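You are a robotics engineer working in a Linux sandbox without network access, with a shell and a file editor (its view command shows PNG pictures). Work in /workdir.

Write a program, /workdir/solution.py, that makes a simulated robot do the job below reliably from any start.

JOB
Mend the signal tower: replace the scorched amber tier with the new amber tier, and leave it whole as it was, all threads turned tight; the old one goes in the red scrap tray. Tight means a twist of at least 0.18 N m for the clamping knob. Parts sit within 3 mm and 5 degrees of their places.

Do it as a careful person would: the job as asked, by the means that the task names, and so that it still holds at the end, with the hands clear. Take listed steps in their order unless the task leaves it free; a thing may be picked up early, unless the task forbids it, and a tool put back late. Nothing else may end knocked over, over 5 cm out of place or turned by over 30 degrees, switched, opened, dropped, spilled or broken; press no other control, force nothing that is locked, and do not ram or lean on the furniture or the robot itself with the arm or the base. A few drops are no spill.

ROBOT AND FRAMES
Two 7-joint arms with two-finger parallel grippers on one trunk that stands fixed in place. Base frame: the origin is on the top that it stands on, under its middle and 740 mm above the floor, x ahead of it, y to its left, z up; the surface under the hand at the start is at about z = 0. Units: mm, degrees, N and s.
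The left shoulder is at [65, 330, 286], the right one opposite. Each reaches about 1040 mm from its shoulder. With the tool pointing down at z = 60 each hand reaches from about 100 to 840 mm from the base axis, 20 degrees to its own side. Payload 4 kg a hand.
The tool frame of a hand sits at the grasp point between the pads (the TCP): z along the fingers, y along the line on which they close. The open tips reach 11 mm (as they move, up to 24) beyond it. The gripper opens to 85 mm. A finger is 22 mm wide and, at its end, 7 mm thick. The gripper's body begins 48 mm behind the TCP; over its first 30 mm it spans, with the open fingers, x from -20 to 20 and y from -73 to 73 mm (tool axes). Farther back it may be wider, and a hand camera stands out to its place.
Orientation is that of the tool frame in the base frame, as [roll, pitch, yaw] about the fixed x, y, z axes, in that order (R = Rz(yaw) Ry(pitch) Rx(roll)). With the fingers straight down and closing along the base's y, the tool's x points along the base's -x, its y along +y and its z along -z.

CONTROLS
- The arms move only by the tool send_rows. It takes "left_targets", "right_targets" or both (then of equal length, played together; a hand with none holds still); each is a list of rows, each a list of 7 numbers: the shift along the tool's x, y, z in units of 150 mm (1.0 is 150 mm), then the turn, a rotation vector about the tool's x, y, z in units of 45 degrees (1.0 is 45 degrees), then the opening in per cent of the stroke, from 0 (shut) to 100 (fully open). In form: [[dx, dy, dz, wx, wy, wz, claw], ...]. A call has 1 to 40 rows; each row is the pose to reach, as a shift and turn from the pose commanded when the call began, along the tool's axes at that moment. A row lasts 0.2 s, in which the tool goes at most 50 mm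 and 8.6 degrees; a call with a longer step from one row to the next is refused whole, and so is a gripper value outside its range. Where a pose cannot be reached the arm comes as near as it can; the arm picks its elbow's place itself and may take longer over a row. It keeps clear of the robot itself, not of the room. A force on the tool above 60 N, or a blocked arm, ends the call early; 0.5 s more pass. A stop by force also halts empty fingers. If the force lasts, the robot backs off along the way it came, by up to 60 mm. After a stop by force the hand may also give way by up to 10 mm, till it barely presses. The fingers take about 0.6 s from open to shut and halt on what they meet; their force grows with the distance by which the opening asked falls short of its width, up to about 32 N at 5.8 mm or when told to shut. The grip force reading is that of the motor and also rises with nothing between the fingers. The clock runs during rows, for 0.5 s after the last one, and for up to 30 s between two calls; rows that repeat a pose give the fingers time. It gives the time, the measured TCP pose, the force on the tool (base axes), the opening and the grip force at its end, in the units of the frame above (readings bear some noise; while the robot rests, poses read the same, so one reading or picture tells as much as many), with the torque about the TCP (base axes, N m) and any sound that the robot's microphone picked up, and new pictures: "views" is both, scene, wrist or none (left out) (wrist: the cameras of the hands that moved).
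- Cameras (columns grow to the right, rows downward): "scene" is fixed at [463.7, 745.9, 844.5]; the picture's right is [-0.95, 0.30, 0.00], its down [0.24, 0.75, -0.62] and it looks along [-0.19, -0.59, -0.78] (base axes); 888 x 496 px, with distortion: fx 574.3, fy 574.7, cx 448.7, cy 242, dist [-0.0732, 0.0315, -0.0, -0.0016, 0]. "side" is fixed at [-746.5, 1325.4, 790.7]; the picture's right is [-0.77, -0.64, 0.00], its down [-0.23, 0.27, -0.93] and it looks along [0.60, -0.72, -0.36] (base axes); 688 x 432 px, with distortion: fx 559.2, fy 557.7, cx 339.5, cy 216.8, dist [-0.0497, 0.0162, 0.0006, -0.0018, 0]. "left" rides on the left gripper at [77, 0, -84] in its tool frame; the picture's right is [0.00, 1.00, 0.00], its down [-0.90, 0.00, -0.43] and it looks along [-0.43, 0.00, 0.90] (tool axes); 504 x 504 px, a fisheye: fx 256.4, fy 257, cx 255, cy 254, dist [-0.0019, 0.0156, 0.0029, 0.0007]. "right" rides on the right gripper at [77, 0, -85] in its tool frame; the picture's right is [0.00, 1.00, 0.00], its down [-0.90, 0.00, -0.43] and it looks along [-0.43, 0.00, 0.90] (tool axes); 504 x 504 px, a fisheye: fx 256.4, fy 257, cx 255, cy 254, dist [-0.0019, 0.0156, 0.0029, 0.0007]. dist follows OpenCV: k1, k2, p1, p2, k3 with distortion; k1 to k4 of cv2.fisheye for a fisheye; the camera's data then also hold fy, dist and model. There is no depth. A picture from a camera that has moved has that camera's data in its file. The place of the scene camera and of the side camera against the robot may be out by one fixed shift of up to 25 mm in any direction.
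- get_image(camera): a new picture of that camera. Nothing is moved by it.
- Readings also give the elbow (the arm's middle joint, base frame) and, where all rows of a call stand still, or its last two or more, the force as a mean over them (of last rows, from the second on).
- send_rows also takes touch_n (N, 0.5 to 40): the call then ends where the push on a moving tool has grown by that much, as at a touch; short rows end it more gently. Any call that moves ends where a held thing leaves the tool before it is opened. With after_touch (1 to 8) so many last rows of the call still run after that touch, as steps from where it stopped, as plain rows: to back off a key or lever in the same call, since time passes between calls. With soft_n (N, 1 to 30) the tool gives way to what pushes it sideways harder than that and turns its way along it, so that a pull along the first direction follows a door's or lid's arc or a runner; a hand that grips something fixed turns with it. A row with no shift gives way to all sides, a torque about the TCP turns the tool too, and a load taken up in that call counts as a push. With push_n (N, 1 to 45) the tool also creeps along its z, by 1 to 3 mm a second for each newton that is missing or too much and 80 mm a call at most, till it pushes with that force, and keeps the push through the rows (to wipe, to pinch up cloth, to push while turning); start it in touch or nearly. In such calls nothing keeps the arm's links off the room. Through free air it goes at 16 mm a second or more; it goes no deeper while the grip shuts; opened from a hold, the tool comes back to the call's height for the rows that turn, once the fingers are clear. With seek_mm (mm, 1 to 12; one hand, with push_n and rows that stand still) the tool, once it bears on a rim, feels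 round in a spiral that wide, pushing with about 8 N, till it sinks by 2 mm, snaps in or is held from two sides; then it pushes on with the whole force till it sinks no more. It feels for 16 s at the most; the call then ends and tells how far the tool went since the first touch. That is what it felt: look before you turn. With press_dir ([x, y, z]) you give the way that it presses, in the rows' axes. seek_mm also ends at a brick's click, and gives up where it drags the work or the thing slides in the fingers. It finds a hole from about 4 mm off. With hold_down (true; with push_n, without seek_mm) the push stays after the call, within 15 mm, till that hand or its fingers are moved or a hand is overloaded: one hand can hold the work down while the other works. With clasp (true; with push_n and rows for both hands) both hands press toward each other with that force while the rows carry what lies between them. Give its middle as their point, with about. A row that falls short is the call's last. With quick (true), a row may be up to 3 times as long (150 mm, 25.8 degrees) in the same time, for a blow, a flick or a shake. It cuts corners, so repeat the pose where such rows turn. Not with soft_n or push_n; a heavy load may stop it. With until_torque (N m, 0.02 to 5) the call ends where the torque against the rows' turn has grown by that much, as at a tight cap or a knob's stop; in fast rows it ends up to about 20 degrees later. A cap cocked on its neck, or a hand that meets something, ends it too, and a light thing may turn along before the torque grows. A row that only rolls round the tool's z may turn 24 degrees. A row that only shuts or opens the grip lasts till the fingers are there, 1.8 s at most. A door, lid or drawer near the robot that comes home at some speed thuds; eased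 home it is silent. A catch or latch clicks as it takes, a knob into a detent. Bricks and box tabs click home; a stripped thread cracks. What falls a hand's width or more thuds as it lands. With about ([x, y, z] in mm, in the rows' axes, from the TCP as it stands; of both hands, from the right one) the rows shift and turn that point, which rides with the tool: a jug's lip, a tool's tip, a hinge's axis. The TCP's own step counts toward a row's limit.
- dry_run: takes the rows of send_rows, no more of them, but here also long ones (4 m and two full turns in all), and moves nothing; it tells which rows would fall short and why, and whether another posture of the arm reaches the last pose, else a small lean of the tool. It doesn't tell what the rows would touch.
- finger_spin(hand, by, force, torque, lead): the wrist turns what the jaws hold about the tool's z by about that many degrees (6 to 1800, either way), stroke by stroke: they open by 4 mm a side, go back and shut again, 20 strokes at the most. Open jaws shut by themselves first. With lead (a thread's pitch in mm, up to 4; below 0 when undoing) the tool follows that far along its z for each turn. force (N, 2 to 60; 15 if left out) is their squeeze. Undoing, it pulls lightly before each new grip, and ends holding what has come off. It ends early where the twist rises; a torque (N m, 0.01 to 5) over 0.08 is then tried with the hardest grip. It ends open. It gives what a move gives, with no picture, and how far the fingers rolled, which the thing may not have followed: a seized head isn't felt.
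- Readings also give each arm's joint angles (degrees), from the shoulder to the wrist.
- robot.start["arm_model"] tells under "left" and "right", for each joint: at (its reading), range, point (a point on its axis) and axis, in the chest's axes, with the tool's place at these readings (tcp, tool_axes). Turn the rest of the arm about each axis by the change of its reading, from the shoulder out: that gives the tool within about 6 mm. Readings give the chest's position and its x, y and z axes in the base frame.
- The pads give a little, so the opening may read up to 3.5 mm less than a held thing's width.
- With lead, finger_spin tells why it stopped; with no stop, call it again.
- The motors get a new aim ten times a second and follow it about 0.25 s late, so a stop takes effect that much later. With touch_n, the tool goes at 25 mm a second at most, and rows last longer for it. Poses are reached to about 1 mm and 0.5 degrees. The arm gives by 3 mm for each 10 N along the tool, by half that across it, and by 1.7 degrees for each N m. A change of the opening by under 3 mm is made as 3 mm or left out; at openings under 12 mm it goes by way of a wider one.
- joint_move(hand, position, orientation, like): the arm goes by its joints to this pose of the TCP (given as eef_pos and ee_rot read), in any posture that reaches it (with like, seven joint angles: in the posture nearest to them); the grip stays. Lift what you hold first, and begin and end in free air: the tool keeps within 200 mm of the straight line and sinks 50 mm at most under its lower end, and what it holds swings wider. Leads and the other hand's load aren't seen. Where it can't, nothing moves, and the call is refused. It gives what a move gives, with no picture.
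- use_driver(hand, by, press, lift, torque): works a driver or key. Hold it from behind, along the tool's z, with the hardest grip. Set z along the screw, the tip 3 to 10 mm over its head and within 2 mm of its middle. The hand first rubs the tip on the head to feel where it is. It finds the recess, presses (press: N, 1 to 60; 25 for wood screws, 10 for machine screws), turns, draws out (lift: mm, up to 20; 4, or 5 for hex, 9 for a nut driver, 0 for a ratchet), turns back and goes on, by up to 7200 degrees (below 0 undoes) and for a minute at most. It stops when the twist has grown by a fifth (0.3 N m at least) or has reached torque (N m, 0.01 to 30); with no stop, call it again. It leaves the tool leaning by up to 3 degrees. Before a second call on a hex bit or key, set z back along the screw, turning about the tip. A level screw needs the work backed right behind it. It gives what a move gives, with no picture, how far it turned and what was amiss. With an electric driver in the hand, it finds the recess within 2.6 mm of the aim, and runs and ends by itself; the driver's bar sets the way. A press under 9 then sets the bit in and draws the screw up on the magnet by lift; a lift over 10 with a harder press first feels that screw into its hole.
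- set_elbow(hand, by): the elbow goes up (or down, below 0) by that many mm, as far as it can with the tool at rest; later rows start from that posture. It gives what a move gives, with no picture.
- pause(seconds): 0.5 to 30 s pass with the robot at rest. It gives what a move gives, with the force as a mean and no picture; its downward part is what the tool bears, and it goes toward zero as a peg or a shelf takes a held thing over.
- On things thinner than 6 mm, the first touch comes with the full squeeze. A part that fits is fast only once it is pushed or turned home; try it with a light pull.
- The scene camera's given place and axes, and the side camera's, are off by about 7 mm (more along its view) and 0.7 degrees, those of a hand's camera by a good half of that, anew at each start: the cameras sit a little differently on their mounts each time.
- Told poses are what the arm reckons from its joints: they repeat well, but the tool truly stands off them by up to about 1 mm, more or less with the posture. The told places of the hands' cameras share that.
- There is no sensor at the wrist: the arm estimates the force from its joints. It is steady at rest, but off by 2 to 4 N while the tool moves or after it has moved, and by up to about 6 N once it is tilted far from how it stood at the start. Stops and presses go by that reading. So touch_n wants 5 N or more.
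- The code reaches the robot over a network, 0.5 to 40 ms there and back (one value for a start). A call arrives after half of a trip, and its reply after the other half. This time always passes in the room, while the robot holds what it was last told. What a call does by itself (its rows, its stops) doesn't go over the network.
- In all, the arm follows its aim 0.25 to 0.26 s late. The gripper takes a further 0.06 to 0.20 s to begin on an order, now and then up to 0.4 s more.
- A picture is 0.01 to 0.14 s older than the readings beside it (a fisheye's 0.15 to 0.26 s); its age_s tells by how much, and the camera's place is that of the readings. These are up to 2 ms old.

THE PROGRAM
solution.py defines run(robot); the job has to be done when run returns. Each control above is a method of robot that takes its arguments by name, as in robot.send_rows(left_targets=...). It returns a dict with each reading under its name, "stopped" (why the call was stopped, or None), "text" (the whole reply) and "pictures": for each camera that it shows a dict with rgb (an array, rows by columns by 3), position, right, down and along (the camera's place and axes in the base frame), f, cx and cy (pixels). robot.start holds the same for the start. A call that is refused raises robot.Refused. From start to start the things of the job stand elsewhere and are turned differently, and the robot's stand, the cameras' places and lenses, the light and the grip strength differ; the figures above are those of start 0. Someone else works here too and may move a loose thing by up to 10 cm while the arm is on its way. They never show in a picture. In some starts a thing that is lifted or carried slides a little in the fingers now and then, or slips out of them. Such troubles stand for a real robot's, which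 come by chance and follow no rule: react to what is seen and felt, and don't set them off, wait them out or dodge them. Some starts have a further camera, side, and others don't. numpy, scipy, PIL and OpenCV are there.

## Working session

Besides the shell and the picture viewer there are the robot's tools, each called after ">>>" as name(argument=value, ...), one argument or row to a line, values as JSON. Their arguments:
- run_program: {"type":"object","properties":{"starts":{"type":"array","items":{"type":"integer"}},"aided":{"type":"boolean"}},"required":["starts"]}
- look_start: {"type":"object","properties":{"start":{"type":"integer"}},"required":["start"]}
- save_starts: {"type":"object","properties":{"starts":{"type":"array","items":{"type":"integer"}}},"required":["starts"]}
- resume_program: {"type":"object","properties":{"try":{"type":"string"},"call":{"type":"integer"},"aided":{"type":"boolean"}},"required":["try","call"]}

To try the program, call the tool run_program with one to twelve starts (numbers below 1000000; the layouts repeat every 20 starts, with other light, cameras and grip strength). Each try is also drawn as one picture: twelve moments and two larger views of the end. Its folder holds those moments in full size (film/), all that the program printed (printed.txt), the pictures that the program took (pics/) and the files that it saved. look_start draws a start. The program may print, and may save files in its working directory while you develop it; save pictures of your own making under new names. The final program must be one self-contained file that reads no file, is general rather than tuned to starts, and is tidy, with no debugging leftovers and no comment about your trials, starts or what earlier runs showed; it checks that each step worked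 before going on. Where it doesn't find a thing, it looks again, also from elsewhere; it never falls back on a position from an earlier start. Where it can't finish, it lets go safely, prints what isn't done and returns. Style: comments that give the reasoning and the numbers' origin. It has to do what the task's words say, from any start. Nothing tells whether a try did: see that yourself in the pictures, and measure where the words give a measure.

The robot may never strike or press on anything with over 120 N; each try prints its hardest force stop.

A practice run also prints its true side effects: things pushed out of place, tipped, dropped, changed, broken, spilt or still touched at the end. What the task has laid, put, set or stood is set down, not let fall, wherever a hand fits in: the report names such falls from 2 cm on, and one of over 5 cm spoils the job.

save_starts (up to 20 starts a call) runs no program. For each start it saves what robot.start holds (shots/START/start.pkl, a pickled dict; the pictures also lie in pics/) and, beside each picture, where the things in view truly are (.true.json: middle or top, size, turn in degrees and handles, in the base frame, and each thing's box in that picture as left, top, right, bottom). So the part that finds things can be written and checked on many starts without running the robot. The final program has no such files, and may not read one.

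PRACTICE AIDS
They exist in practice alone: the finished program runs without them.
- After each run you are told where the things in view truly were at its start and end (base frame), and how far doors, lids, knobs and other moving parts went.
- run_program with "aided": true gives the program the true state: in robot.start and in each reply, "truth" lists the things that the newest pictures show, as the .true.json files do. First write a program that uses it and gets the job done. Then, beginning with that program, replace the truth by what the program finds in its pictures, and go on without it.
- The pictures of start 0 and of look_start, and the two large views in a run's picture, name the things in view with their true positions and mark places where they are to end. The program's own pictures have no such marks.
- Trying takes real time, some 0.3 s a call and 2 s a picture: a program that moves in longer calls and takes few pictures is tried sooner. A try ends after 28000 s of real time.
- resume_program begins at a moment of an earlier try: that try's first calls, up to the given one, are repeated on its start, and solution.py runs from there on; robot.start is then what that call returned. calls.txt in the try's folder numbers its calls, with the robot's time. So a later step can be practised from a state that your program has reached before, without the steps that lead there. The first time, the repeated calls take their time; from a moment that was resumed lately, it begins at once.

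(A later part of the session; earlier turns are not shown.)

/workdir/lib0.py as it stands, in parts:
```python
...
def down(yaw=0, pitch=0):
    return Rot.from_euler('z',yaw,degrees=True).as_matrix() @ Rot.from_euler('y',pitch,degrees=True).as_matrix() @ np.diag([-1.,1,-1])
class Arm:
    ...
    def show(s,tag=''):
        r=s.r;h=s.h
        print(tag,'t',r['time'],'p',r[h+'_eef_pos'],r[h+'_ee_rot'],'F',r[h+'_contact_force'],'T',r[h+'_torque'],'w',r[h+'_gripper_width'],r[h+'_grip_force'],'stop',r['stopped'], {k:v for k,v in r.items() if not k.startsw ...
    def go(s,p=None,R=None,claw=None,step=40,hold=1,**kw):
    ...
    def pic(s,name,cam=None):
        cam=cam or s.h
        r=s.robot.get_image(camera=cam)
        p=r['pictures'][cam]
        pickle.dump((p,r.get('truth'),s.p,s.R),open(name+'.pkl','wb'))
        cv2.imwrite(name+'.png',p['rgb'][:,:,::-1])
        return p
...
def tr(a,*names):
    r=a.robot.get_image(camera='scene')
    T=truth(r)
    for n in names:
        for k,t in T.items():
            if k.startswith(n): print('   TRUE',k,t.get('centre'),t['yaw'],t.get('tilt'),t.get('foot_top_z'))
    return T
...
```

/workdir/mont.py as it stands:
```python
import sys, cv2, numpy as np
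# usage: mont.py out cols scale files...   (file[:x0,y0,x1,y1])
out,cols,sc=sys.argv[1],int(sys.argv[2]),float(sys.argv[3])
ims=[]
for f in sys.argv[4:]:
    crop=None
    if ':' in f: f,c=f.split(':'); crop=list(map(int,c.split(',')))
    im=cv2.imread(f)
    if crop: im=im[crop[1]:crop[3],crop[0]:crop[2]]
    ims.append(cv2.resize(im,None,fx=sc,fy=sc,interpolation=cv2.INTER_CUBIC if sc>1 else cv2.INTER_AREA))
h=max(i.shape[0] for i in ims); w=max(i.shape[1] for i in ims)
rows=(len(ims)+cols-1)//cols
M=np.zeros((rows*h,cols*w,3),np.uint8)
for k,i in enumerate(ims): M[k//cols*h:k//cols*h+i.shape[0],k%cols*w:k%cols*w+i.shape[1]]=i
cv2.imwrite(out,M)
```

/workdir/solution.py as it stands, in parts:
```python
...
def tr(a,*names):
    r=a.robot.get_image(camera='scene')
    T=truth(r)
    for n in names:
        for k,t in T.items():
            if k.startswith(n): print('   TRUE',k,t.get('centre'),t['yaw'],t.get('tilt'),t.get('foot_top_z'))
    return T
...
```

```bash
cd /workdir; R=runs/003_start0; grep -v "^\[" $R/printed.txt | grep -v buzzer | cut -c1-170 | head -22; tail -4 $R/calls.txt; python3 mont.py v/b.png 3 2.2 $R/k0.png:130,200,380,450 $R/k1.png:130,200,380,450 $R/k1s.png:280,100,530,350
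```

```text
 t 4.8 p [365.2, 230.3, 239.6] [180.0, -0.1, 179.9] F [-0.9, -0.6, 1.1] T [0.11, 0.03, 0.03] w 51.2 0.0 stop None {}
 t 6.3 p [365.0, 229.9, 186.9] [180.0, 0.0, -180.0] F [-0.3, -0.6, 0.5] T [0.21, 0.01, 0.07] w 51.2 0.1 stop None {}
 t 7.2 p [365.1, 229.8, 187.2] [-179.9, 0.0, 179.9] F [-0.3, -0.6, 0.5] T [0.17, -0.01, 0.07] w 51.2 0.0 stop None {}
spin t 18.9 p [364.9, 229.8, 187.8] [-180.0, -0.1, 0.0] F [-0.6, 0.2, -0.4] T [0.09, -0.09, 0.21] w 47.2 0.0 stop None {'fingers rolled': -180.0, 'strokes': 2}
   TRUE clamping knob [365.0, 230.0, 173.0] 90.0 0 [160.0, 185.0]
spin t 30.6 p [364.8, 230.0, 188.3] [-179.2, 0.3, -179.8] F [-0.1, -0.7, 0.3] T [0.09, 0.13, -0.12] w 47.2 0.0 stop None {'fingers rolled': -180.0, 'strokes': 2}
   TRUE clamping knob [365.0, 230.0, 173.0] -90.0 0 [161.0, 186.0]
spin t 52.1 p [365.1, 229.8, 188.9] [-179.6, 0.5, -179.5] F [-0.1, 0.2, 0.3] T [0.11, 0.17, 0.01] w 47.2 0.1 stop None {'fingers rolled': -180.0, 'strokes': 2}
   TRUE clamping knob [365.0, 230.0, 174.0] 90.0 0 [161.0, 186.0]
spin t 73.3 p [365.6, 229.6, 189.1] [179.8, 0.7, -179.5] F [-0.1, 0.0, 0.2] T [0.03, 0.08, -0.08] w 47.2 0.0 stop None {'fingers rolled': -180.0, 'strokes': 2}
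   TRUE clamping knob [365.0, 230.0, 174.0] -90.0 0 [162.0, 187.0]
spin t 94.5 p [364.4, 229.7, 190.0] [179.4, 0.5, -179.3] F [0.0, -0.3, 0.7] T [0.15, -0.01, 0.0] w 47.2 0.1 stop None {'fingers rolled': -180.0, 'strokes': 2}
   TRUE clamping knob [365.0, 230.0, 175.0] 90.0 0 [162.0, 187.0]
spin t 115.7 p [365.1, 229.7, 190.5] [179.4, 0.4, -179.3] F [0.0, 0.2, -0.3] T [0.01, 0.13, -0.09] w 47.2 0.1 stop None {'fingers rolled': -180.0, 'strokes': 2}
   TRUE clamping knob [365.0, 230.0, 175.0] -90.0 0 [163.0, 188.0]
spin t 136.9 p [365.1, 229.7, 191.2] [179.3, 0.2, -179.2] F [-0.7, -0.5, 0.2] T [0.04, -0.08, -0.04] w 47.2 0.0 stop None {'fingers rolled': -180.0, 'strokes': 2}
   TRUE clamping knob [365.0, 230.0, 176.0] 91.0 0 [163.0, 188.0]
spin t 158.2 p [364.9, 229.6, 191.7] [179.5, -0.2, -179.0] F [-0.4, 1.0, 0.0] T [0.02, 0.11, -0.07] w 47.2 0.2 stop None {'fingers rolled': -180.0, 'strokes': 2}
   TRUE clamping knob [365.0, 230.0, 176.0] -89.0 0 [164.0, 189.0]
spin t 179.4 p [364.7, 229.6, 192.2] [179.9, -0.7, -178.8] F [-0.3, -0.6, -0.1] T [0.06, 0.03, 0.03] w 47.2 0.1 stop None {'fingers rolled': -180.0, 'strokes': 2}
   TRUE clamping knob [365.0, 230.0, 177.0] 91.0 0 [164.0, 189.0]
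spin t 200.6 p [364.7, 230.0, 193.0] [-179.5, -0.8, -178.7] F [-0.1, 0.3, -0.3] T [0.06, 0.08, 0.02] w 47.2 0.1 stop None {'fingers rolled': -180.0, 'strokes': 2}
32 263.8 s send_rows
33 263.8 s get_image
34 263.8 s get_image
35 263.8 s get_image
```

View /workdir/v/b.png

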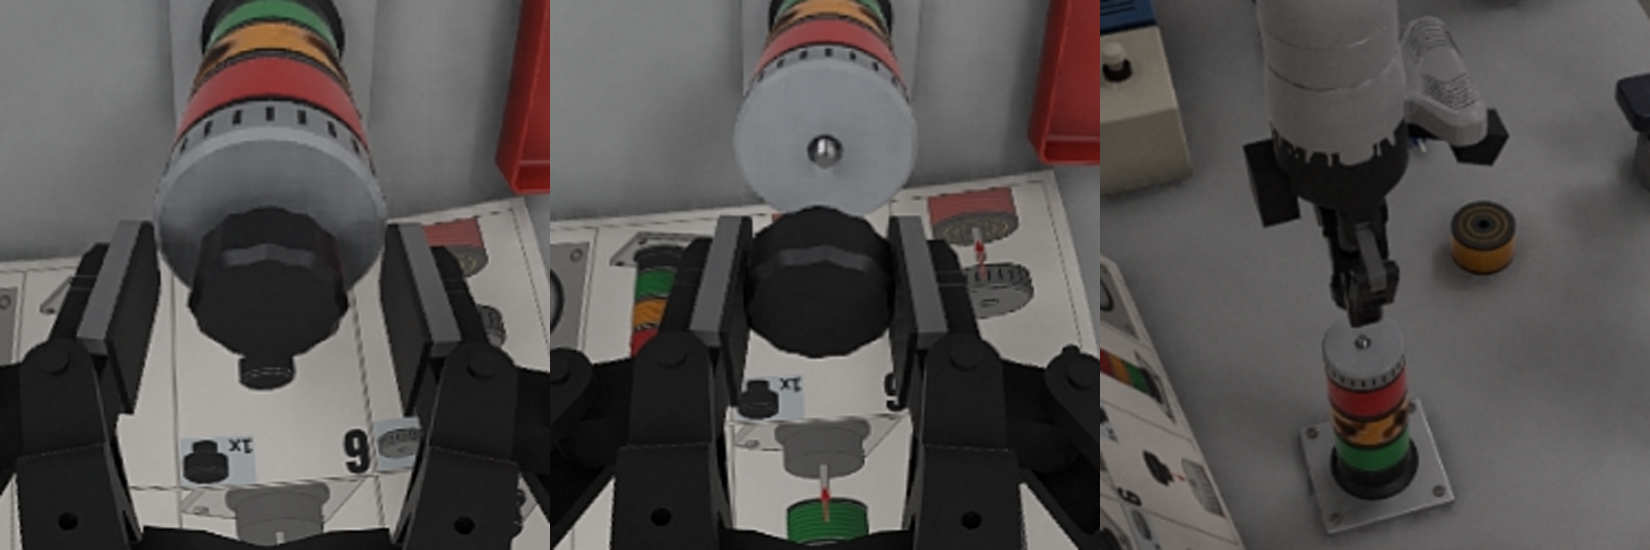

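```bash
cd /workdir; cat >> lib0.py <<'EOF'
def lean(az,tilt):
    # az: direction (deg) of the wrist as seen from the TCP; the camera comes over the TCP
    return down(az,tilt)
def pct(mm): return 100*mm/85
EOF
cat > e1.py <<'EOF'
def run(robot):
    a=Arm(robot); a.claw=0
    a.go([260,330,230],down()); a.go([260,330,40]); a.go([260,330,20],step=4,touch_n=5); a.show('knob down'); tr(a,'clamp')
    a.go(claw=70,hold=3); a.go([260,330,100]); a.pic('knob_t'); tr(a,'clamp')
    a.go([260,330,230],claw=100); a.go([365,230,230]); a.pic('buz0'); a.go([365,230,167]); a.pic('buz1')
    a.go(claw=0,hold=4); a.show('buzzer'); a.go([365,230,230],step=10); a.show(); a.pic('buz2'); tr(a,'buzz','red t')
    a.go([270,230,230]); a.go([270,230,40]); a.go([270,230,18],step=4,touch_n=5); a.show('buzzer down'); tr(a,'buzz')
    a.go(claw=100,hold=3); a.go([270,230,230]); a.go([365,230,230]); a.go([365,230,135]); a.pic('red0')
    a.go(claw=0,hold=4); a.show('red'); a.go([365,230,230],step=10); a.show(); a.pic('red1'); tr(a,'red t','scor')
    a.go([365,100,230]); a.go([365,100,40]); a.go([365,100,18],step=4,touch_n=5); a.show('red down'); tr(a,'red t')
    a.go(claw=100,hold=3); a.go([365,100,230]); a.go([365,230,230]); a.pic('rod0')
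    a.go([365,230,230],down(-90)); a.show(); print(a.r['left_joint angles'])
    a.go([365,230,200],lean(-90,42)); a.show(); print(a.r['left_joint angles']); a.pic('rod1')
    a.go([365,230,130],step=10,touch_n=8); a.show();a.pic('rod2')
    a.go([365,230,97],step=10,touch_n=8); a.show(); a.pic('rod3'); a.pic('rod3s','scene');a.pic('rod3d','side')
    a.go(claw=0,hold=4); a.show('scorched'); a.go([365,230,215],step=10); a.show(); a.pic('sc1'); tr(a,'green','scor')
EOF
cat lib0.py e1.py > solution.py
```

```text
(no output)
```

>>> resume_program(
  try="003_start0",
  call=35,
  aided=true,
)

```text
start 0: the program ran to its end; ended at 328 s after 51 calls; force stops 0; side effects: st burnt is still touched; picture: runs/004_start0/film.png
truly, at the start (base frame, mm): green tier middle [365.0, 230.0, 54.0], turned -90.0 degrees; amber tier middle [216.0, 42.0, 18.0], turned 136.0 degrees; red tier middle [365.0, 230.0, 126.0], turned -90.0 degrees; buzzer middle [365.0, 230.0, 152.0], turned -90.0 degrees; clamping knob middle [365.0, 230.0, 172.0], turned -90.0 degrees; scorched amber tier middle [365.0, 230.0, 90.0], turned -90.0 degrees; red scrap tray top [365.0, 420.0, 4.0], turned -90.0 degrees
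truly, at the end (base frame, mm): green tier middle [365.0, 230.0, 54.0], turned -90.0 degrees; amber tier middle [216.0, 42.0, 18.0], turned 136.0 degrees; red tier middle [366.0, 100.0, 18.0], turned -90.0 degrees; buzzer middle [272.0, 230.0, 8.0], turned -90.0 degrees; clamping knob middle [194.0, 284.0, 16.0], turned 124.0 degrees; scorched amber tier middle [365.0, 230.0, 208.0], turned -90.0 degrees; red scrap tray top [365.0, 420.0, 4.0], turned -90.0 degrees; tower leaflet middle [588.0, 188.0, 133.0], turned -80.0 degrees; scrap tray middle [365.0, 420.0, 15.0], turned -90.0 degrees; blue plug middle [232.0, -115.0, 6.0], turned 179.0 degrees; red plug middle [308.0, -155.0, 6.0], turned 179.0 degrees
.0 32.1 stop None {}
   TRUE buzzer [366.0, 231.0, 211.0] -91.0 1 [202.0, 219.0]
   TRUE red tier [365.0, 230.0, 126.0] -90.0 0 [108.0, 144.0]
buzzer down t 290.4 p [272.1, 229.5, 27.3] [-179.6, -0.8, -179.7] F [-0.8, -0.3, -0.8] T [0.11, -0.05, -0.05] w 56.0 31.4 stop stopped in row 5 (left hand): the force on the tool changed by as much as was asked; the commanded pose now lies on the row's line, as far along as the tool got {'stopped in row 5 (left hand)': "the force on the tool changed by as much as was asked; the commanded pose now lies on the row's line, as far along as the tool got"}
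   TRUE buzzer [272.0, 230.0, 8.0] -90.0 0 [0.0, 16.0]
red t 299.3 p [364.8, 230.3, 135.7] [-179.6, -0.8, -179.7] F [-1.1, 0.4, 0.3] T [-0.13, -0.08, -0.07] w 56.0 31.6 stop None {}
 t 302.0 p [365.1, 229.6, 229.9] [-179.6, -0.9, -179.7] F [0.8, 0.3, -1.4] T [0.08, 0.19, -0.1] w 56.0 31.5 stop None {}
   TRUE red tier [366.0, 230.0, 220.0] -90.0 0 [202.0, 238.0]
   TRUE scorched amber tier [365.0, 230.0, 90.0] -90.0 0 [72.0, 108.0]
red down t 306.8 p [365.8, 100.5, 27.6] [-179.5, -0.8, -179.7] F [-0.9, 0.5, 2.3] T [-0.04, -0.13, -0.06] w 56.0 31.8 stop stopped in row 5 (left hand): the force on the tool changed by as much as was asked; the commanded pose now lies on the row's line, as far along as the tool got {'stopped in row 5 (left hand)': "the force on the tool changed by as much as was asked; the commanded pose now lies on the row's line, as far along as the tool got"}
   TRUE red tier [366.0, 101.0, 18.0] -90.0 0 [0.0, 36.0]
 t 315.1 p [364.4, 229.1, 229.7] [179.8, 0.1, 89.8] F [0.1, -0.1, -0.5] T [0.22, 0.02, 0.01] w 84.8 0.1 stop None {}
[79.6, 14.1, 74.7, 116.0, -15.6, 60.9, -87.5]
 t 317.0 p [365.6, 230.5, 199.7] [-179.9, -42.2, 90.2] F [-1.6, 0.9, 0.5] T [0.02, -0.14, -0.27] w 84.8 0.1 stop None {}
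[87.6, 47.8, 71.5, 106.2, -5.2, 70.8, -105.4]
 t 320.5 p [364.6, 230.1, 129.7] [-179.9, -42.1, 90.2] F [-1.4, 1.2, 2.6] T [-0.16, -0.2, -0.16] w 84.8 0.1 stop None {}
 t 322.6 p [364.9, 230.3, 97.3] [-179.9, -42.1, 90.2] F [-2.3, 0.6, 2.3] T [-0.01, -0.12, -0.17] w 84.8 0.1 stop None {}
scorched t 324.6 p [364.9, 230.2, 97.5] [-179.9, -42.1, 90.2] F [-2.5, 0.5, 2.5] T [-0.01, -0.16, -0.2] w 55.7 31.7 stop None {}
 t 327.6 p [364.9, 229.9, 215.1] [-179.9, -42.2, 90.2] F [-1.5, 0.7, -0.2] T [0.02, -0.1, -0.22] w 55.7 31.0 stop None {}
   TRUE green tier [365.0, 230.0, 54.0] -90.0 0 [36.0, 72.0]
   TRUE scorched amber tier [365.0, 230.0, 208.0] -90.0 0 [190.0, 226.0]
```

```bash
cd /workdir; R=$(ls -d runs/* | tail -1); echo $R; cut -c1-150 $R/printed.txt | head -24
```

```text
runs/004_start0
knob down t 272.3 p [262.6, 330.7, 108.0] [-179.6, -0.4, -179.8] F [-0.2, 0.1, 1.4] T [-0.08, 0.14, -0.01] w 31.7 31.7 stop None {}
   TRUE clamping knob [262.0, 331.0, 92.0] 83.0 2 [79.0, 106.0]
   TRUE clamping knob [194.0, 284.0, 16.0] 124.0 90 [-7.0, 39.0]
buzzer t 282.1 p [364.7, 230.1, 167.7] [-179.8, -1.0, -179.8] F [-1.8, 0.0, 0.6] T [0.03, -0.19, 0.06] w 56.0 31.2 stop None {}
 t 284.2 p [365.0, 230.5, 229.9] [-179.8, -1.0, -179.8] F [-0.6, 0.2, -0.7] T [0.16, -0.02, 0.01] w 56.0 32.1 stop None {}
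   TRUE buzzer [366.0, 231.0, 211.0] -91.0 1 [202.0, 219.0]
   TRUE red tier [365.0, 230.0, 126.0] -90.0 0 [108.0, 144.0]
buzzer down t 290.4 p [272.1, 229.5, 27.3] [-179.6, -0.8, -179.7] F [-0.8, -0.3, -0.8] T [0.11, -0.05, -0.05] w 56.0 31.4 stop stopped in row 5 (left 
   TRUE buzzer [272.0, 230.0, 8.0] -90.0 0 [0.0, 16.0]
red t 299.3 p [364.8, 230.3, 135.7] [-179.6, -0.8, -179.7] F [-1.1, 0.4, 0.3] T [-0.13, -0.08, -0.07] w 56.0 31.6 stop None {}
 t 302.0 p [365.1, 229.6, 229.9] [-179.6, -0.9, -179.7] F [0.8, 0.3, -1.4] T [0.08, 0.19, -0.1] w 56.0 31.5 stop None {}
   TRUE red tier [366.0, 230.0, 220.0] -90.0 0 [202.0, 238.0]
   TRUE scorched amber tier [365.0, 230.0, 90.0] -90.0 0 [72.0, 108.0]
red down t 306.8 p [365.8, 100.5, 27.6] [-179.5, -0.8, -179.7] F [-0.9, 0.5, 2.3] T [-0.04, -0.13, -0.06] w 56.0 31.8 stop stopped in row 5 (left hand
   TRUE red tier [366.0, 101.0, 18.0] -90.0 0 [0.0, 36.0]
 t 315.1 p [364.4, 229.1, 229.7] [179.8, 0.1, 89.8] F [0.1, -0.1, -0.5] T [0.22, 0.02, 0.01] w 84.8 0.1 stop None {}
[79.6, 14.1, 74.7, 116.0, -15.6, 60.9, -87.5]
 t 317.0 p [365.6, 230.5, 199.7] [-179.9, -42.2, 90.2] F [-1.6, 0.9, 0.5] T [0.02, -0.14, -0.27] w 84.8 0.1 stop None {}
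[87.6, 47.8, 71.5, 106.2, -5.2, 70.8, -105.4]
 t 320.5 p [364.6, 230.1, 129.7] [-179.9, -42.1, 90.2] F [-1.4, 1.2, 2.6] T [-0.16, -0.2, -0.16] w 84.8 0.1 stop None {}
 t 322.6 p [364.9, 230.3, 97.3] [-179.9, -42.1, 90.2] F [-2.3, 0.6, 2.3] T [-0.01, -0.12, -0.17] w 84.8 0.1 stop None {}
scorched t 324.6 p [364.9, 230.2, 97.5] [-179.9, -42.1, 90.2] F [-2.5, 0.5, 2.5] T [-0.01, -0.16, -0.2] w 55.7 31.7 stop None {}
 t 327.6 p [364.9, 229.9, 215.1] [-179.9, -42.2, 90.2] F [-1.5, 0.7, -0.2] T [0.02, -0.1, -0.22] w 55.7 31.0 stop None {}
   TRUE green tier [365.0, 230.0, 54.0] -90.0 0 [36.0, 72.0]
```

```bash
cd /workdir; R=runs/004_start0; python3 mont.py v/b.png 4 0.9 $R/buz2.png $R/red1.png $R/rod0.png $R/rod1.png $R/rod3.png $R/sc1.png $R/rod3s.png:200,0,704,496 $R/knob_t.png
```

```text
(no output)
```

View /workdir/v/b.png

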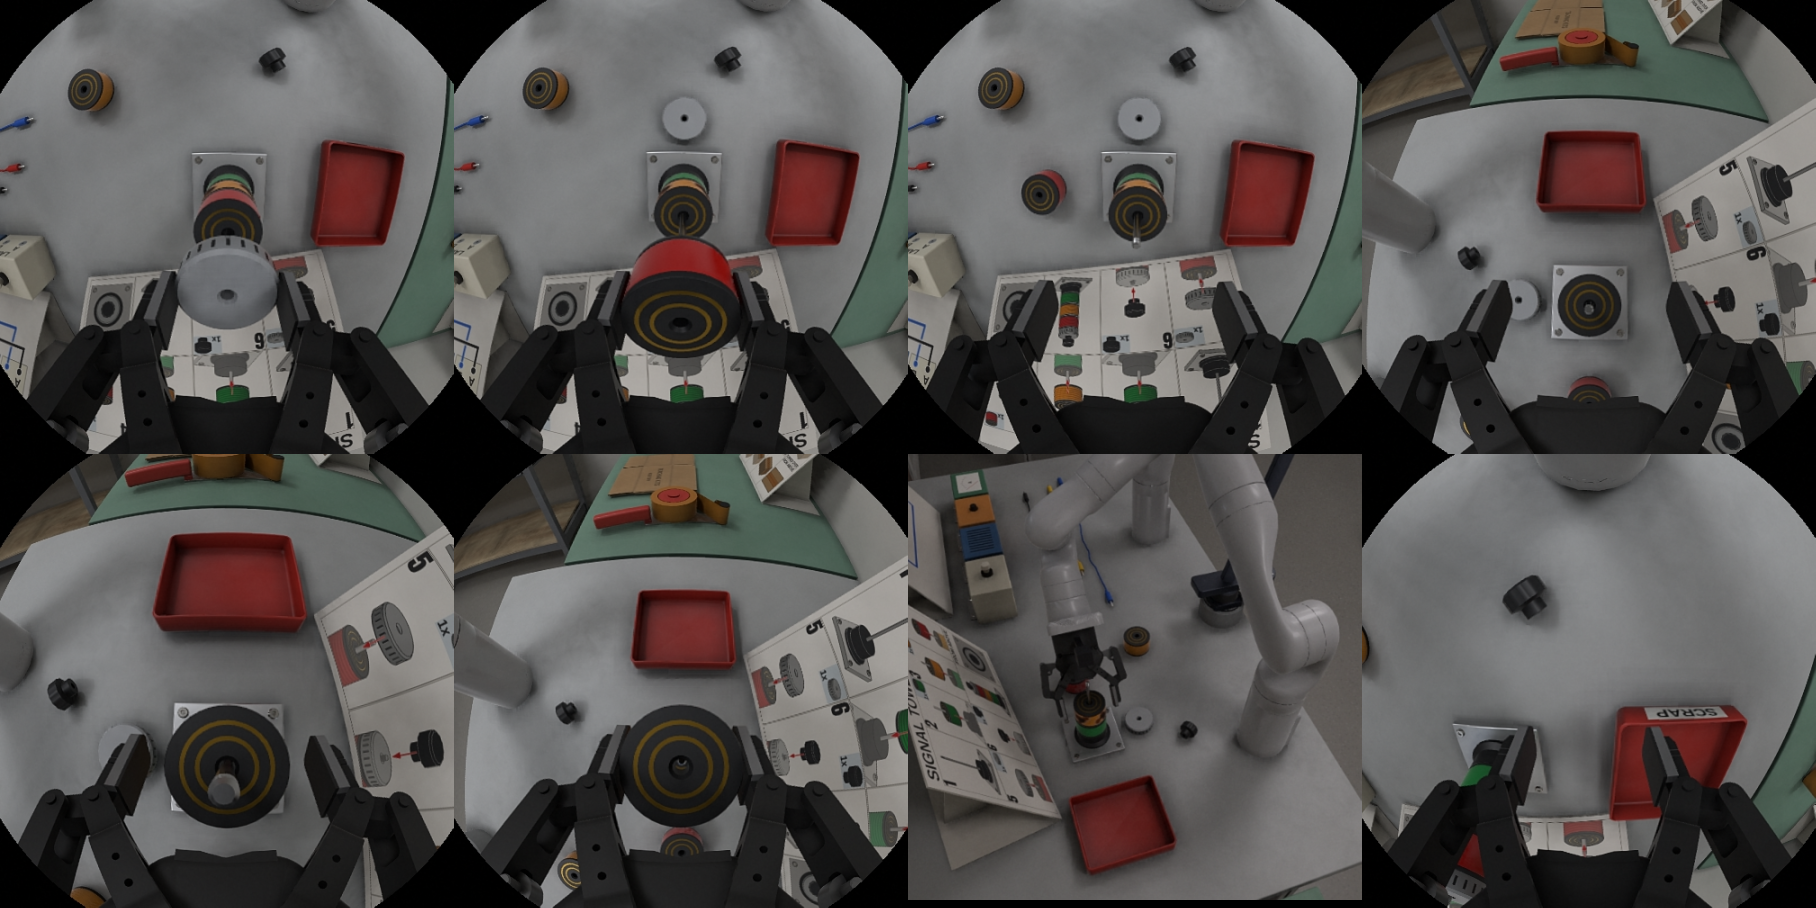

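```bash
cd /workdir
sed -n '70,80p' runs/004_start0/calls.txt
cat > e1.py <<'EOF'
def run(robot):
    a=Arm(robot); b=Arm(robot,'right')
    b.go([373,-200,464]); a.r=b.r
    a.go([365,230,240],down(),claw=60); a.show(); print(a.r['left_joint angles'],a.r['left_elbow'])
    def roll(d):
        n=int(np.ceil(abs(d)/24))
        a.r=robot.send_rows(left_targets=[[0,0,0,0,0,d*k/n/45,60] for k in range(1,n+1)])
        a.show('roll %d'%d); print('   ',a.r['left_joint angles'],[l for l in a.r['text'].split('\n') if 'allow' in l])
    for d in (-120,-120,-48,-48,-48,336,48,48,48): roll(d)
    r=robot.dry_run(left_targets=[[0,0,0,0,0,4,60],[0,0,0,0,0,8,60]]); print(r)
    r=robot.dry_run(left_targets=[[0,0,0.5,0,0,0,60],[1.5,0,1,0,0,0,60],[-5,0,1,0,0,0,60]]); print(r)
    r=robot.dry_run(left_targets=[[0,0,0.5,0,0,0,60]]); print(r)
EOF
cat lib0.py e1.py > solution.py
```

```text
70 308.5 s send_rows
71 310.4 s send_rows
72 311.9 s send_rows
73 311.9 s get_image
74 315.1 s send_rows
75 317.0 s send_rows
76 317.0 s get_image
77 320.5 s send_rows
78 320.5 s get_image
79 322.6 s send_rows
80 322.6 s get_image
```

>>> run_program(
  starts=[0],
)

```text
start 0: the program ran to its end; ended at 22 s after 14 calls; force stops 0; side effects: none; picture: runs/005_start0/film.png
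truly, at the start (base frame, mm): green tier middle [365.0, 230.0, 54.0], turned -90.0 degrees; amber tier middle [216.0, 42.0, 18.0], turned 136.0 degrees; red tier middle [365.0, 230.0, 126.0], turned -90.0 degrees; buzzer middle [365.0, 230.0, 152.0], turned -90.0 degrees; clamping knob middle [365.0, 230.0, 172.0], turned -90.0 degrees; scorched amber tier middle [365.0, 230.0, 90.0], turned -90.0 degrees; red scrap tray top [365.0, 420.0, 4.0], turned -90.0 degrees
truly, at the end (base frame, mm): green tier middle [365.0, 230.0, 54.0], turned -90.0 degrees; amber tier middle [216.0, 42.0, 18.0], turned 136.0 degrees; red tier middle [365.0, 230.0, 126.0], turned -90.0 degrees; buzzer middle [365.0, 230.0, 152.0], turned -90.0 degrees; clamping knob middle [365.0, 230.0, 172.0], turned -90.0 degrees; scorched amber tier middle [365.0, 230.0, 90.0], turned -90.0 degrees; red scrap tray top [365.0, 420.0, 4.0], turned -90.0 degrees; tower leaflet middle [588.0, 188.0, 133.0], turned -80.0 degrees; scrap tray middle [365.0, 420.0, 15.0], turned -90.0 degrees; blue plug middle [232.0, -115.0, 6.0], turned 179.0 degrees
1 stop None {}
    [64.3, 72.4, 132.4, 114.1, -52.4, 117.6, -41.9] ["left joints allow a turn about the tool's z of: [290.0, -130.0]"]
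roll -48 t 11.8 p [365.5, 230.1, 239.9] [179.8, 0.0, 156.0] F [0.0, 0.0, 0.1] T [0.0, 0.2, 0.02] w 51.2 0.0 stop None {}
    [64.4, 72.4, 132.5, 114.3, -52.4, 117.4, -89.7] ["left joints allow a turn about the tool's z of: [340.0, -80.0]"]
roll -48 t 13.1 p [365.5, 230.2, 239.8] [-180.0, 0.3, -155.8] F [0.6, -1.1, 0.6] T [0.15, 0.28, 0.09] w 51.2 0.0 stop None {}
    [64.5, 72.5, 132.7, 114.5, -52.5, 117.4, -137.8] ["left joints allow a turn about the tool's z of: [360.0, -30.0]"]
roll 336 t 18.3 p [365.2, 230.2, 240.4] [-179.8, 0.2, -132.3] F [0.4, 0.7, -0.5] T [-0.09, 0.01, -0.05] w 51.2 0.0 stop None {}
    [-41.6, 21.5, -77.0, 111.6, 23.4, 65.0, 87.6] ["left joints allow a turn about the tool's z of: [140.0, -280.0]"]
roll 48 t 19.3 p [365.6, 230.3, 239.7] [-179.8, 0.1, 179.9] F [-0.3, 0.5, -0.2] T [0.03, 0.02, -0.07] w 51.2 0.0 stop None {}
    [-39.1, 48.8, -103.9, 111.5, 47.1, 85.6, 104.0] ["left joints allow a turn about the tool's z of: [90.0, -330.0]"]
roll 48 t 20.5 p [365.5, 230.2, 240.2] [-179.9, 0.3, 131.5] F [-0.2, 0.0, 0.0] T [0.01, 0.14, -0.06] w 51.2 0.1 stop None {}
    [-33.3, 60.7, -114.3, 111.7, 53.7, 98.5, 140.8] ["left joints allow a turn about the tool's z of: [50.0, -360.0]"]
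roll 48 t 21.7 p [365.3, 230.4, 240.0] [179.9, 0.0, 83.9] F [-0.9, 0.2, -0.3] T [-0.03, -0.15, -0.1] w 51.2 0.1 stop None {}
    [-23.9, 73.4, -126.7, 111.9, 58.2, 115.2, 175.4] ["left joints allow a turn about the tool's z of: [0.0, -360.0]"]
{'stopped': None, 'text': 'left hand would fall short: row 1, 2 (row 1: joint 6, 7 at its end (1 is at the shoulder); short by 2.0 mm and 177.0 degrees; another posture of the arm reaches the last pose)', 'left hand would fall short': 'row 1, 2 (row 1: joint 6, 7 at its end (1 is at the shoulder); short by 2.0 mm and 177.0 degrees; another posture of the arm reaches the last pose)', 'pictures': {}}
{'stopped': None, 'text': 'left hand would fall short: row 2, 3 (row 2: joint 6, 7 at its end (1 is at the shoulder); short by 191.0 mm and 0.0 degrees; no clear posture reaches the last pose from here)', 'left hand would fall short': 'row 2, 3 (row 2: joint 6, 7 at its end (1 is at the shoulder); short by 191.0 mm and 0.0 degrees; no clear posture reaches the last pose from here)', 'pictures': {}}
{'stopped': None, 'text': 'every row is in reach', 'every row is in reach': '', 'pictures': {}}
```

```bash
cd /workdir; R=$(ls -d runs/* | tail -1); echo $R; cut -c1-700 $R/printed.txt | head -14
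```

```text
runs/005_start0
 t 4.8 p [365.2, 230.3, 239.6] [180.0, -0.1, 179.9] F [-0.9, -0.6, 1.1] T [0.11, 0.03, 0.03] w 51.2 0.0 stop None {}
[72.8, 9.7, 63.7, 114.5, -9.9, 61.6, 175.3] [91.0, 260.0, 699.9]
roll -120 t 6.8 p [365.4, 230.2, 240.0] [-179.7, -0.2, -59.7] F [-0.8, -0.5, 0.0] T [0.1, -0.12, -0.02] w 51.2 0.1 stop None {}
    [81.7, 43.8, 108.9, 114.8, -41.4, 84.0, 98.4] ["left joints allow a turn about the tool's z of: [120.0, -300.0]"]
roll -120 t 9.0 p [365.4, 229.8, 240.2] [179.8, -0.3, 60.1] F [-0.2, -0.2, 0.3] T [0.13, 0.04, 0.04] w 51.2 0.1 stop None {}
    [65.8, 71.0, 131.2, 114.4, -52.3, 115.3, 4.6] ["left joints allow a turn about the tool's z of: [240.0, -180.0]"]
roll -48 t 10.4 p [365.4, 230.2, 240.1] [-179.9, -0.1, 108.2] F [-0.2, 0.3, -0.1] T [-0.07, 0.18, -0.05] w 51.2 0.1 stop None {}
    [64.3, 72.4, 132.4, 114.1, -52.4, 117.6, -41.9] ["left joints allow a turn about the tool's z of: [290.0, -130.0]"]
roll -48 t 11.8 p [365.5, 230.1, 239.9] [179.8, 0.0, 156.0] F [0.0, 0.0, 0.1] T [0.0, 0.2, 0.02] w 51.2 0.0 stop None {}
    [64.4, 72.4, 132.5, 114.3, -52.4, 117.4, -89.7] ["left joints allow a turn about the tool's z of: [340.0, -80.0]"]
roll -48 t 13.1 p [365.5, 230.2, 239.8] [-180.0, 0.3, -155.8] F [0.6, -1.1, 0.6] T [0.15, 0.28, 0.09] w 51.2 0.0 stop None {}
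    [64.5, 72.5, 132.7, 114.5, -52.5, 117.4, -137.8] ["left joints allow a turn about the tool's z of: [360.0, -30.0]"]
roll 336 t 18.3 p [365.2, 230.2, 240.4] [-179.8, 0.2, -132.3] F [0.4, 0.7, -0.5] T [-0.09, 0.01, -0.05] w 51.2 0.0 stop None {}
    [-41.6, 21.5, -77.0, 111.6, 23.4, 65.0, 87.6] ["left joints allow a turn about the tool's z of: [140.0, -280.0]"]
```

```bash
cd /workdir
cat > mot1.py <<'EOF'
import numpy as np, cv2, pickle
from scipy.spatial.transform import Rotation
UP=np.array([0,0,1.])
def attitude(yaw,tilt=0.):
    return Rotation.from_euler('ZY',[yaw,tilt],degrees=True).as_matrix()@np.diag([-1.,1,-1])
SH=np.array([60.,330,286])
def posture(p,yaw,tilt):
    R=attitude(yaw,tilt); W=np.array(p)-309.5*R[:,2]; d=W-SH; L=np.linalg.norm(d)
    if not 262<L<715: return None
    u=d/L; v=UP-u*u[2]; v/=np.linalg.norm(v)
    a=(421**2-314**2+L*L)/(2*L); E=SH+a*u+np.sqrt(421**2-a*a)*v
    f=(W-E)/314; j6=np.degrees(np.arccos(f@R[:,2]))
    ax=np.cross(f,R[:,2]); ax/=np.linalg.norm(ax)
    j7=np.degrees(np.arctan2(-ax@R[:,0],-ax@R[:,1]))
    return L,j6,j7
class Hand:
    def __init__(s,robot,side):
        s.robot=robot; s.side=side; s.r=robot.start; s.open=85.; s.yaw=0.; s.tilt=0.; s.sync(); s.n=0
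    def sync(s): s.cp,s.cR=s.p,s.R
    @property
    def p(s): return np.array(s.r[s.side+'_eef_pos'])
    @property
    def R(s): return Rotation.from_euler('xyz',s.r[s.side+'_ee_rot'],degrees=True).as_matrix()
    @property
    def w(s): return s.r[s.side+'_gripper_width']
    def show(s,tag=''):
        r=s.r;h=s.side
        print(f"{tag} t={r['time']} p={r[h+'_eef_pos']} e={np.round(s.p-s.cp,1)} er={np.round(Rotation.from_matrix(s.R@s.cR.T).as_rotvec(degrees=True),1)} F={r[h+'_contact_force']} T={r[h+'_torque']} w={s.w} j={np.round(r[h+'_joint angles']).astype(int)} {r['stopped'] or ''}")
    def rows(s,poses):
        return [[*map(float,s.cR.T@(p-s.cp)/150),*map(float,Rotation.from_matrix(s.cR.T@attitude(y,t)).as_rotvec(degrees=True)/45),100*s.open/85] for p,y,t in poses]
    def path(s,way,step):
        out=[]; a=(s.cp,s.yaw,s.tilt)
        for b in way:
            b=(np.array(b[0],float),a[1] if len(b)<2 else b[1],a[2] if len(b)<3 else b[2])
            n=int(max(1,np.ceil(np.linalg.norm(b[0]-a[0])/step),np.ceil(np.hypot(b[1]-a[1],b[2]-a[2])/7.5)))
            out+=[tuple(a[i]+(b[i]-a[i])*k/n for i in range(3)) for k in range(1,n+1)]; a=b
        return out
    def go(s,*way,step=40,opening=None,**kw):
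        if opening is not None: s.open=opening
        P=s.path(way,step)
        while P:
            c,P=P[:22],P[22:]
            s.r=s.robot.send_rows(**{s.side+'_targets':s.rows(c)},**kw)
            if s.r['stopped']:
                s.show('STOP'); s.cp=s.p; return False
            s.cp,s.yaw,s.tilt=c[-1]; s.cR=attitude(s.yaw,s.tilt)
        if np.linalg.norm(s.p-s.cp)>4: s.show('SHORT'); raise RuntimeError('short')
        return True
    def grip(s,opening):
        s.open=opening; s.r=s.robot.send_rows(**{s.side+'_targets':[[0,0,0,0,0,0,100*opening/85]]})
    def pic(s,name,cam=None):
        cam=cam or s.side
        r=s.robot.get_image(camera=cam); s.n+=1
        pickle.dump((r['pictures'][cam],r.get('truth'),s.p,s.R,s.w),open(f'{s.n:02d}_{name}.pkl','wb'))
        for t in r.get('truth') or []: TR[t['name']]=t
        return r
TR={}
def P(n): return np.array(TR[n].get('centre',TR[n].get('top')))
def T(*ns):
    for n in ns: print('   TRUE',n,TR[n].get('centre',TR[n].get('top')),TR[n]['yaw'],TR[n].get('tilt'))
EOF
cat > e1.py <<'EOF'
def spheres(op):
    y=op/2
    S=[(0,sy*(y+5),z,12) for sy in(-1,1) for z in(8,-8)]+[(0,sy*(y+12),-28,15) for sy in(-1,1)]+[(0,yy,-65,21) for yy in(-53,-26,0,26,53)]
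    S+=[(0,0,z,46) for z in(-115,-150,-190,-230,-270,-310)]+[(85,0,-100,28),(65,25,-165,28),(65,-25,-165,28)]
    return np.array(S,float)
def clearance(p,yaw,tilt,op,skip):
    S=spheres(op); C=p+S[:,:3]@attitude(yaw,tilt).T; best=1e9
    obs=[(P('green tier')[:2],40,190),(P('green tier')[:2],68,8)]+[(P(n)[:2],30,P(n)[2]+18) for n in('amber tier','red tier','buzzer','clamping knob') if n!=skip]
    for c,r,h in obs:
        d=np.hypot(np.maximum(np.linalg.norm(C[:,:2]-c,axis=1)-r,0),np.maximum(C[:,2]-h,0))-S[:,3]; best=min(best,d.min())
    q=np.maximum(np.abs(C-[*P('red scrap tray')[:2],0])-[75,65,30],0); best=min(best,(np.linalg.norm(q,axis=1)-S[:,3]).min())
    front=P('tower leaflet')[0]-125 if 'tower leaflet' in TR else 470
    best=min(best,((front+0.5*C[:,2]-C[:,0])*0.89-S[:,3]).min())
    return best
def choose(h,p,tilt,skip,op=75):
    c=[]
    az=np.degrees(np.arctan2(p[1]-330,p[0]-60))
    for yaw in np.arange(-90,400,10):
        if not az+15<yaw<az+345: continue
        ps=[posture(p+[0,0,dz],yaw,tilt) for dz in(0,100,200)]
        if any(q is None or q[1]>105 or abs(q[2])>160 for q in ps): continue
        c.append((min(clearance(p,yaw,tilt,op,skip),20)-abs(yaw-90)/30,yaw))
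    print('choose',skip,p,max(c))
    return max(c)[1]
HI=235
def run(robot):
    for t in robot.start['truth']: TR[t['name']]=t
    h=Hand(robot,'left'); b=Hand(robot,'right')
    b.go(([420,-200,460],-30),([330,-520,450],-70)); h.r=b.r
    tw=P('green tier')[:2]
    def at(xy,z): return np.array([xy[0],xy[1],z],float)
    h.go((at(tw+[20,-60],380),20)); h.show('survey'); h.pic('survey')
    for yaw in (20,110,200):
        h.go((at(tw,225),yaw)); h.show('cal'); h.pic('cal')
    spots=[]
    for nm in range(3):
        c=[]
        for x in range(200,431,10):
            for y in range(-200,200,10):
                q=np.array([x,tw[1]+y])
                if np.linalg.norm(q-SH[:2])<290 or np.linalg.norm(q-P('amber tier')[:2])<95 or np.abs(q-tw).max()<100: continue
                if any(np.linalg.norm(q-s)<90 for s in spots) or (np.abs(q-P('red scrap tray')[:2])<[125,115]).all() or x>400: continue
                c.append((np.linalg.norm(q-tw),x,y))
        spots.append(np.array([min(c)[1],tw[1]+min(c)[2]]))
    print(spots)
    h.go((at(tw,225),20),opening=50); h.go((at(tw,187),),step=15); h.go((h.cp*2-h.p,)); h.show('knob')
    for k in range(3):
        h.r=robot.finger_spin(hand='left',by=-1800,force=25,torque=0.6,lead=-1.0); h.show('spin'); print(h.r['fingers rolled'],h.r['strokes'])
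        if h.w<36: break
    h.open=0; h.sync()
    yaw=np.degrees(np.arctan2(-h.R[1,0],-h.R[0,0])); az=np.degrees(np.arctan2(tw[1]-330,tw[0]-60))
    h.yaw=yaw+360*np.round((az+180-h.r['left_joint angles'][6]-yaw)/360)
    def held(n):
        h.pic('held_'+n.split()[0]); d=P(n)-h.p; print('   held',n,np.round(d,1),TR[n]['tilt'],h.w); return h.w>25 and np.linalg.norm(d)<40
    def put(n,xy,tilt,floor=0):
        dz=h.p[2]-TR[n]['foot_top_z'][0]
        yaw=choose(h,at(xy,dz),tilt,n) if n!='scorched amber tier' else 90
        h.go((at(xy,HI),yaw,tilt)); h.go((at(xy,dz+floor+25),))
        if not held(n): print('LOST',n); T(n); raise RuntimeError('lost')
        h.go((at(xy,dz+floor-6),),step=5,touch_n=5); h.grip(75); h.go((at(xy,100),)); h.pic('put_'+n.split()[0]); T(n); h.go((at(xy,HI),))
    def pick(n,z,tilt):
        for k in range(4):
            h.pic('seek'); T(n); q=P(n)
            if TR[n]['tilt']>10: raise RuntimeError('tipped')
            yaw=choose(h,at(q,z),tilt,n)
            h.go((at(h.cp,HI),),(at(q,HI),yaw,tilt),(at(q,85),),opening=75); h.pic('over_'+n.split()[0])
            if np.linalg.norm(P(n)-q)>2: print('MOVED',n,q,P(n)); continue
            h.go((at(q,z+20),),step=20); h.go((at(q,z),),step=10,touch_n=10); h.grip(0); h.show('pick '+n)
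            h.go((at(q,90),),step=20)
            if held(n): return
            print('MISSED',n); T(n); h.grip(75)
    def stack(n,seat,tilt,top):
        h.go((at(h.cp,HI),),(at(tw,HI),90,tilt))
        if not held(n): print('LOST',n); T(n); raise RuntimeError('lost')
        d=P(n)-h.p; dz=h.p[2]-TR[n]['foot_top_z'][0]
        h.go((at(tw-d[:2],175+dz),)); h.go((h.cp*2-h.p,)); held(n)
        h.go((at(h.cp,seat+dz-6),),step=5,touch_n=8); print('   short of seat',h.p[2]-seat-dz); held(n)
    h.go((at(tw,HI),),step=15)
    if not held('clamping knob'): raise RuntimeError('lost')
    put('clamping knob',spots[0],0)
    for n,z,tilt,s in(('buzzer',166.5,0,spots[1]),('red tier',133,42,spots[2]),('scorched amber tier',97,42,None)):
        h.go((at(tw,HI),90,tilt),opening=75); h.pic('tower'); h.go((at(tw,z+15),),step=25); h.go((h.cp*2-h.p-[0,0,15],),step=10); h.pic('around'); h.grip(0); h.show('grip '+n)
        h.go((at(h.cp,HI),),step=15)
        if not held(n): print('LOST',n); T(n); raise RuntimeError('lost')
        if s is None: put(n,P('red scrap tray'),tilt,4)
        else: put(n,s,tilt)
    for n,z,tilt,seat in(('amber tier',25,42,72),('red tier',25,42,108),('buzzer',22.5,0,144)):
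        pick(n,z,tilt); stack(n,seat,tilt,0); h.grip(75); h.go((at(h.cp,HI),),step=25); h.pic('stacked'); T(n)
    n='clamping knob'
    pick(n,27,0); stack(n,160,0,0)
    for k in range(3):
        h.r=robot.finger_spin(hand='left',by=1800,force=20,torque=0.25,lead=1.0); h.show('spin'); print(h.r['fingers rolled'],h.r['strokes'])
        h.pic('spun'); T(n)
        if h.r['stopped']: break
    h.r=robot.send_rows(left_targets=[[0,0,-k*20/150,0,0,0,70] for k in range(1,4)]); h.pic('end'); T(*[k for k in TR if 'tilt' in TR[k]][:6])
EOF
cat mot1.py e1.py > solution.py; python3 -c "
from mot1 import *
for y in (0,20,90,180,270): print(y,posture([365,230,240],y,0),posture([365,230,97],y,42))"
```

```text
0 (np.float64(415.279725004725), np.float64(60.466531749151926), np.float64(161.84729411334882)) (np.float64(523.3770214196404), np.float64(82.47433849032795), np.float64(172.72180569044195))
20 (np.float64(415.279725004725), np.float64(60.466531749151926), np.float64(141.84729411334882)) (np.float64(502.13421471837034), np.float64(78.09300774871612), np.float64(165.54343462035942))
90 (np.float64(415.279725004725), np.float64(60.466531749151926), np.float64(71.84729411334885)) (np.float64(325.8462968777778), np.float64(48.644967071303114), np.float64(161.06454314675398))
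180 (np.float64(415.279725004725), np.float64(60.466531749151926), np.float64(-18.15270588665116)) None
270 (np.float64(415.279725004725), np.float64(60.466531749151926), np.float64(-108.15270588665115)) (np.float64(434.75760862368753), np.float64(65.39640250120951), np.float64(-157.74257375920814))
```

```bash
cd /workdir; python3 - <<'EOF'
s=open('e1.py').read()
s=s.replace("if any(q is None or q[1]>105 or abs(q[2])>160 for q in ps): continue","if any(q is None or q[1]>105 for q in ps) or not az+30<yaw<az+330: continue")
s=s.replace("""    print('choose',skip,p,max(c))
    return max(c)[1]""","""    for sc,yaw in sorted(c)[::-1]:
        P_=h.path([(np.r_[h.cp[:2],HI],),(np.r_[p[:2],HI],yaw,tilt),(p,)],40)
        P_=P_[::-1][::2][::-1]
        r=h.robot.dry_run(left_targets=h.rows(P_))
        print('choose',skip,p,round(sc,1),yaw,r['text'][:150])
        if 'every row' in r['text']: return yaw
    raise RuntimeError('no way')""")
open('e1.py','w').write(s)
EOF
cat mot1.py e1.py > solution.py
```

```text
(no output)
```

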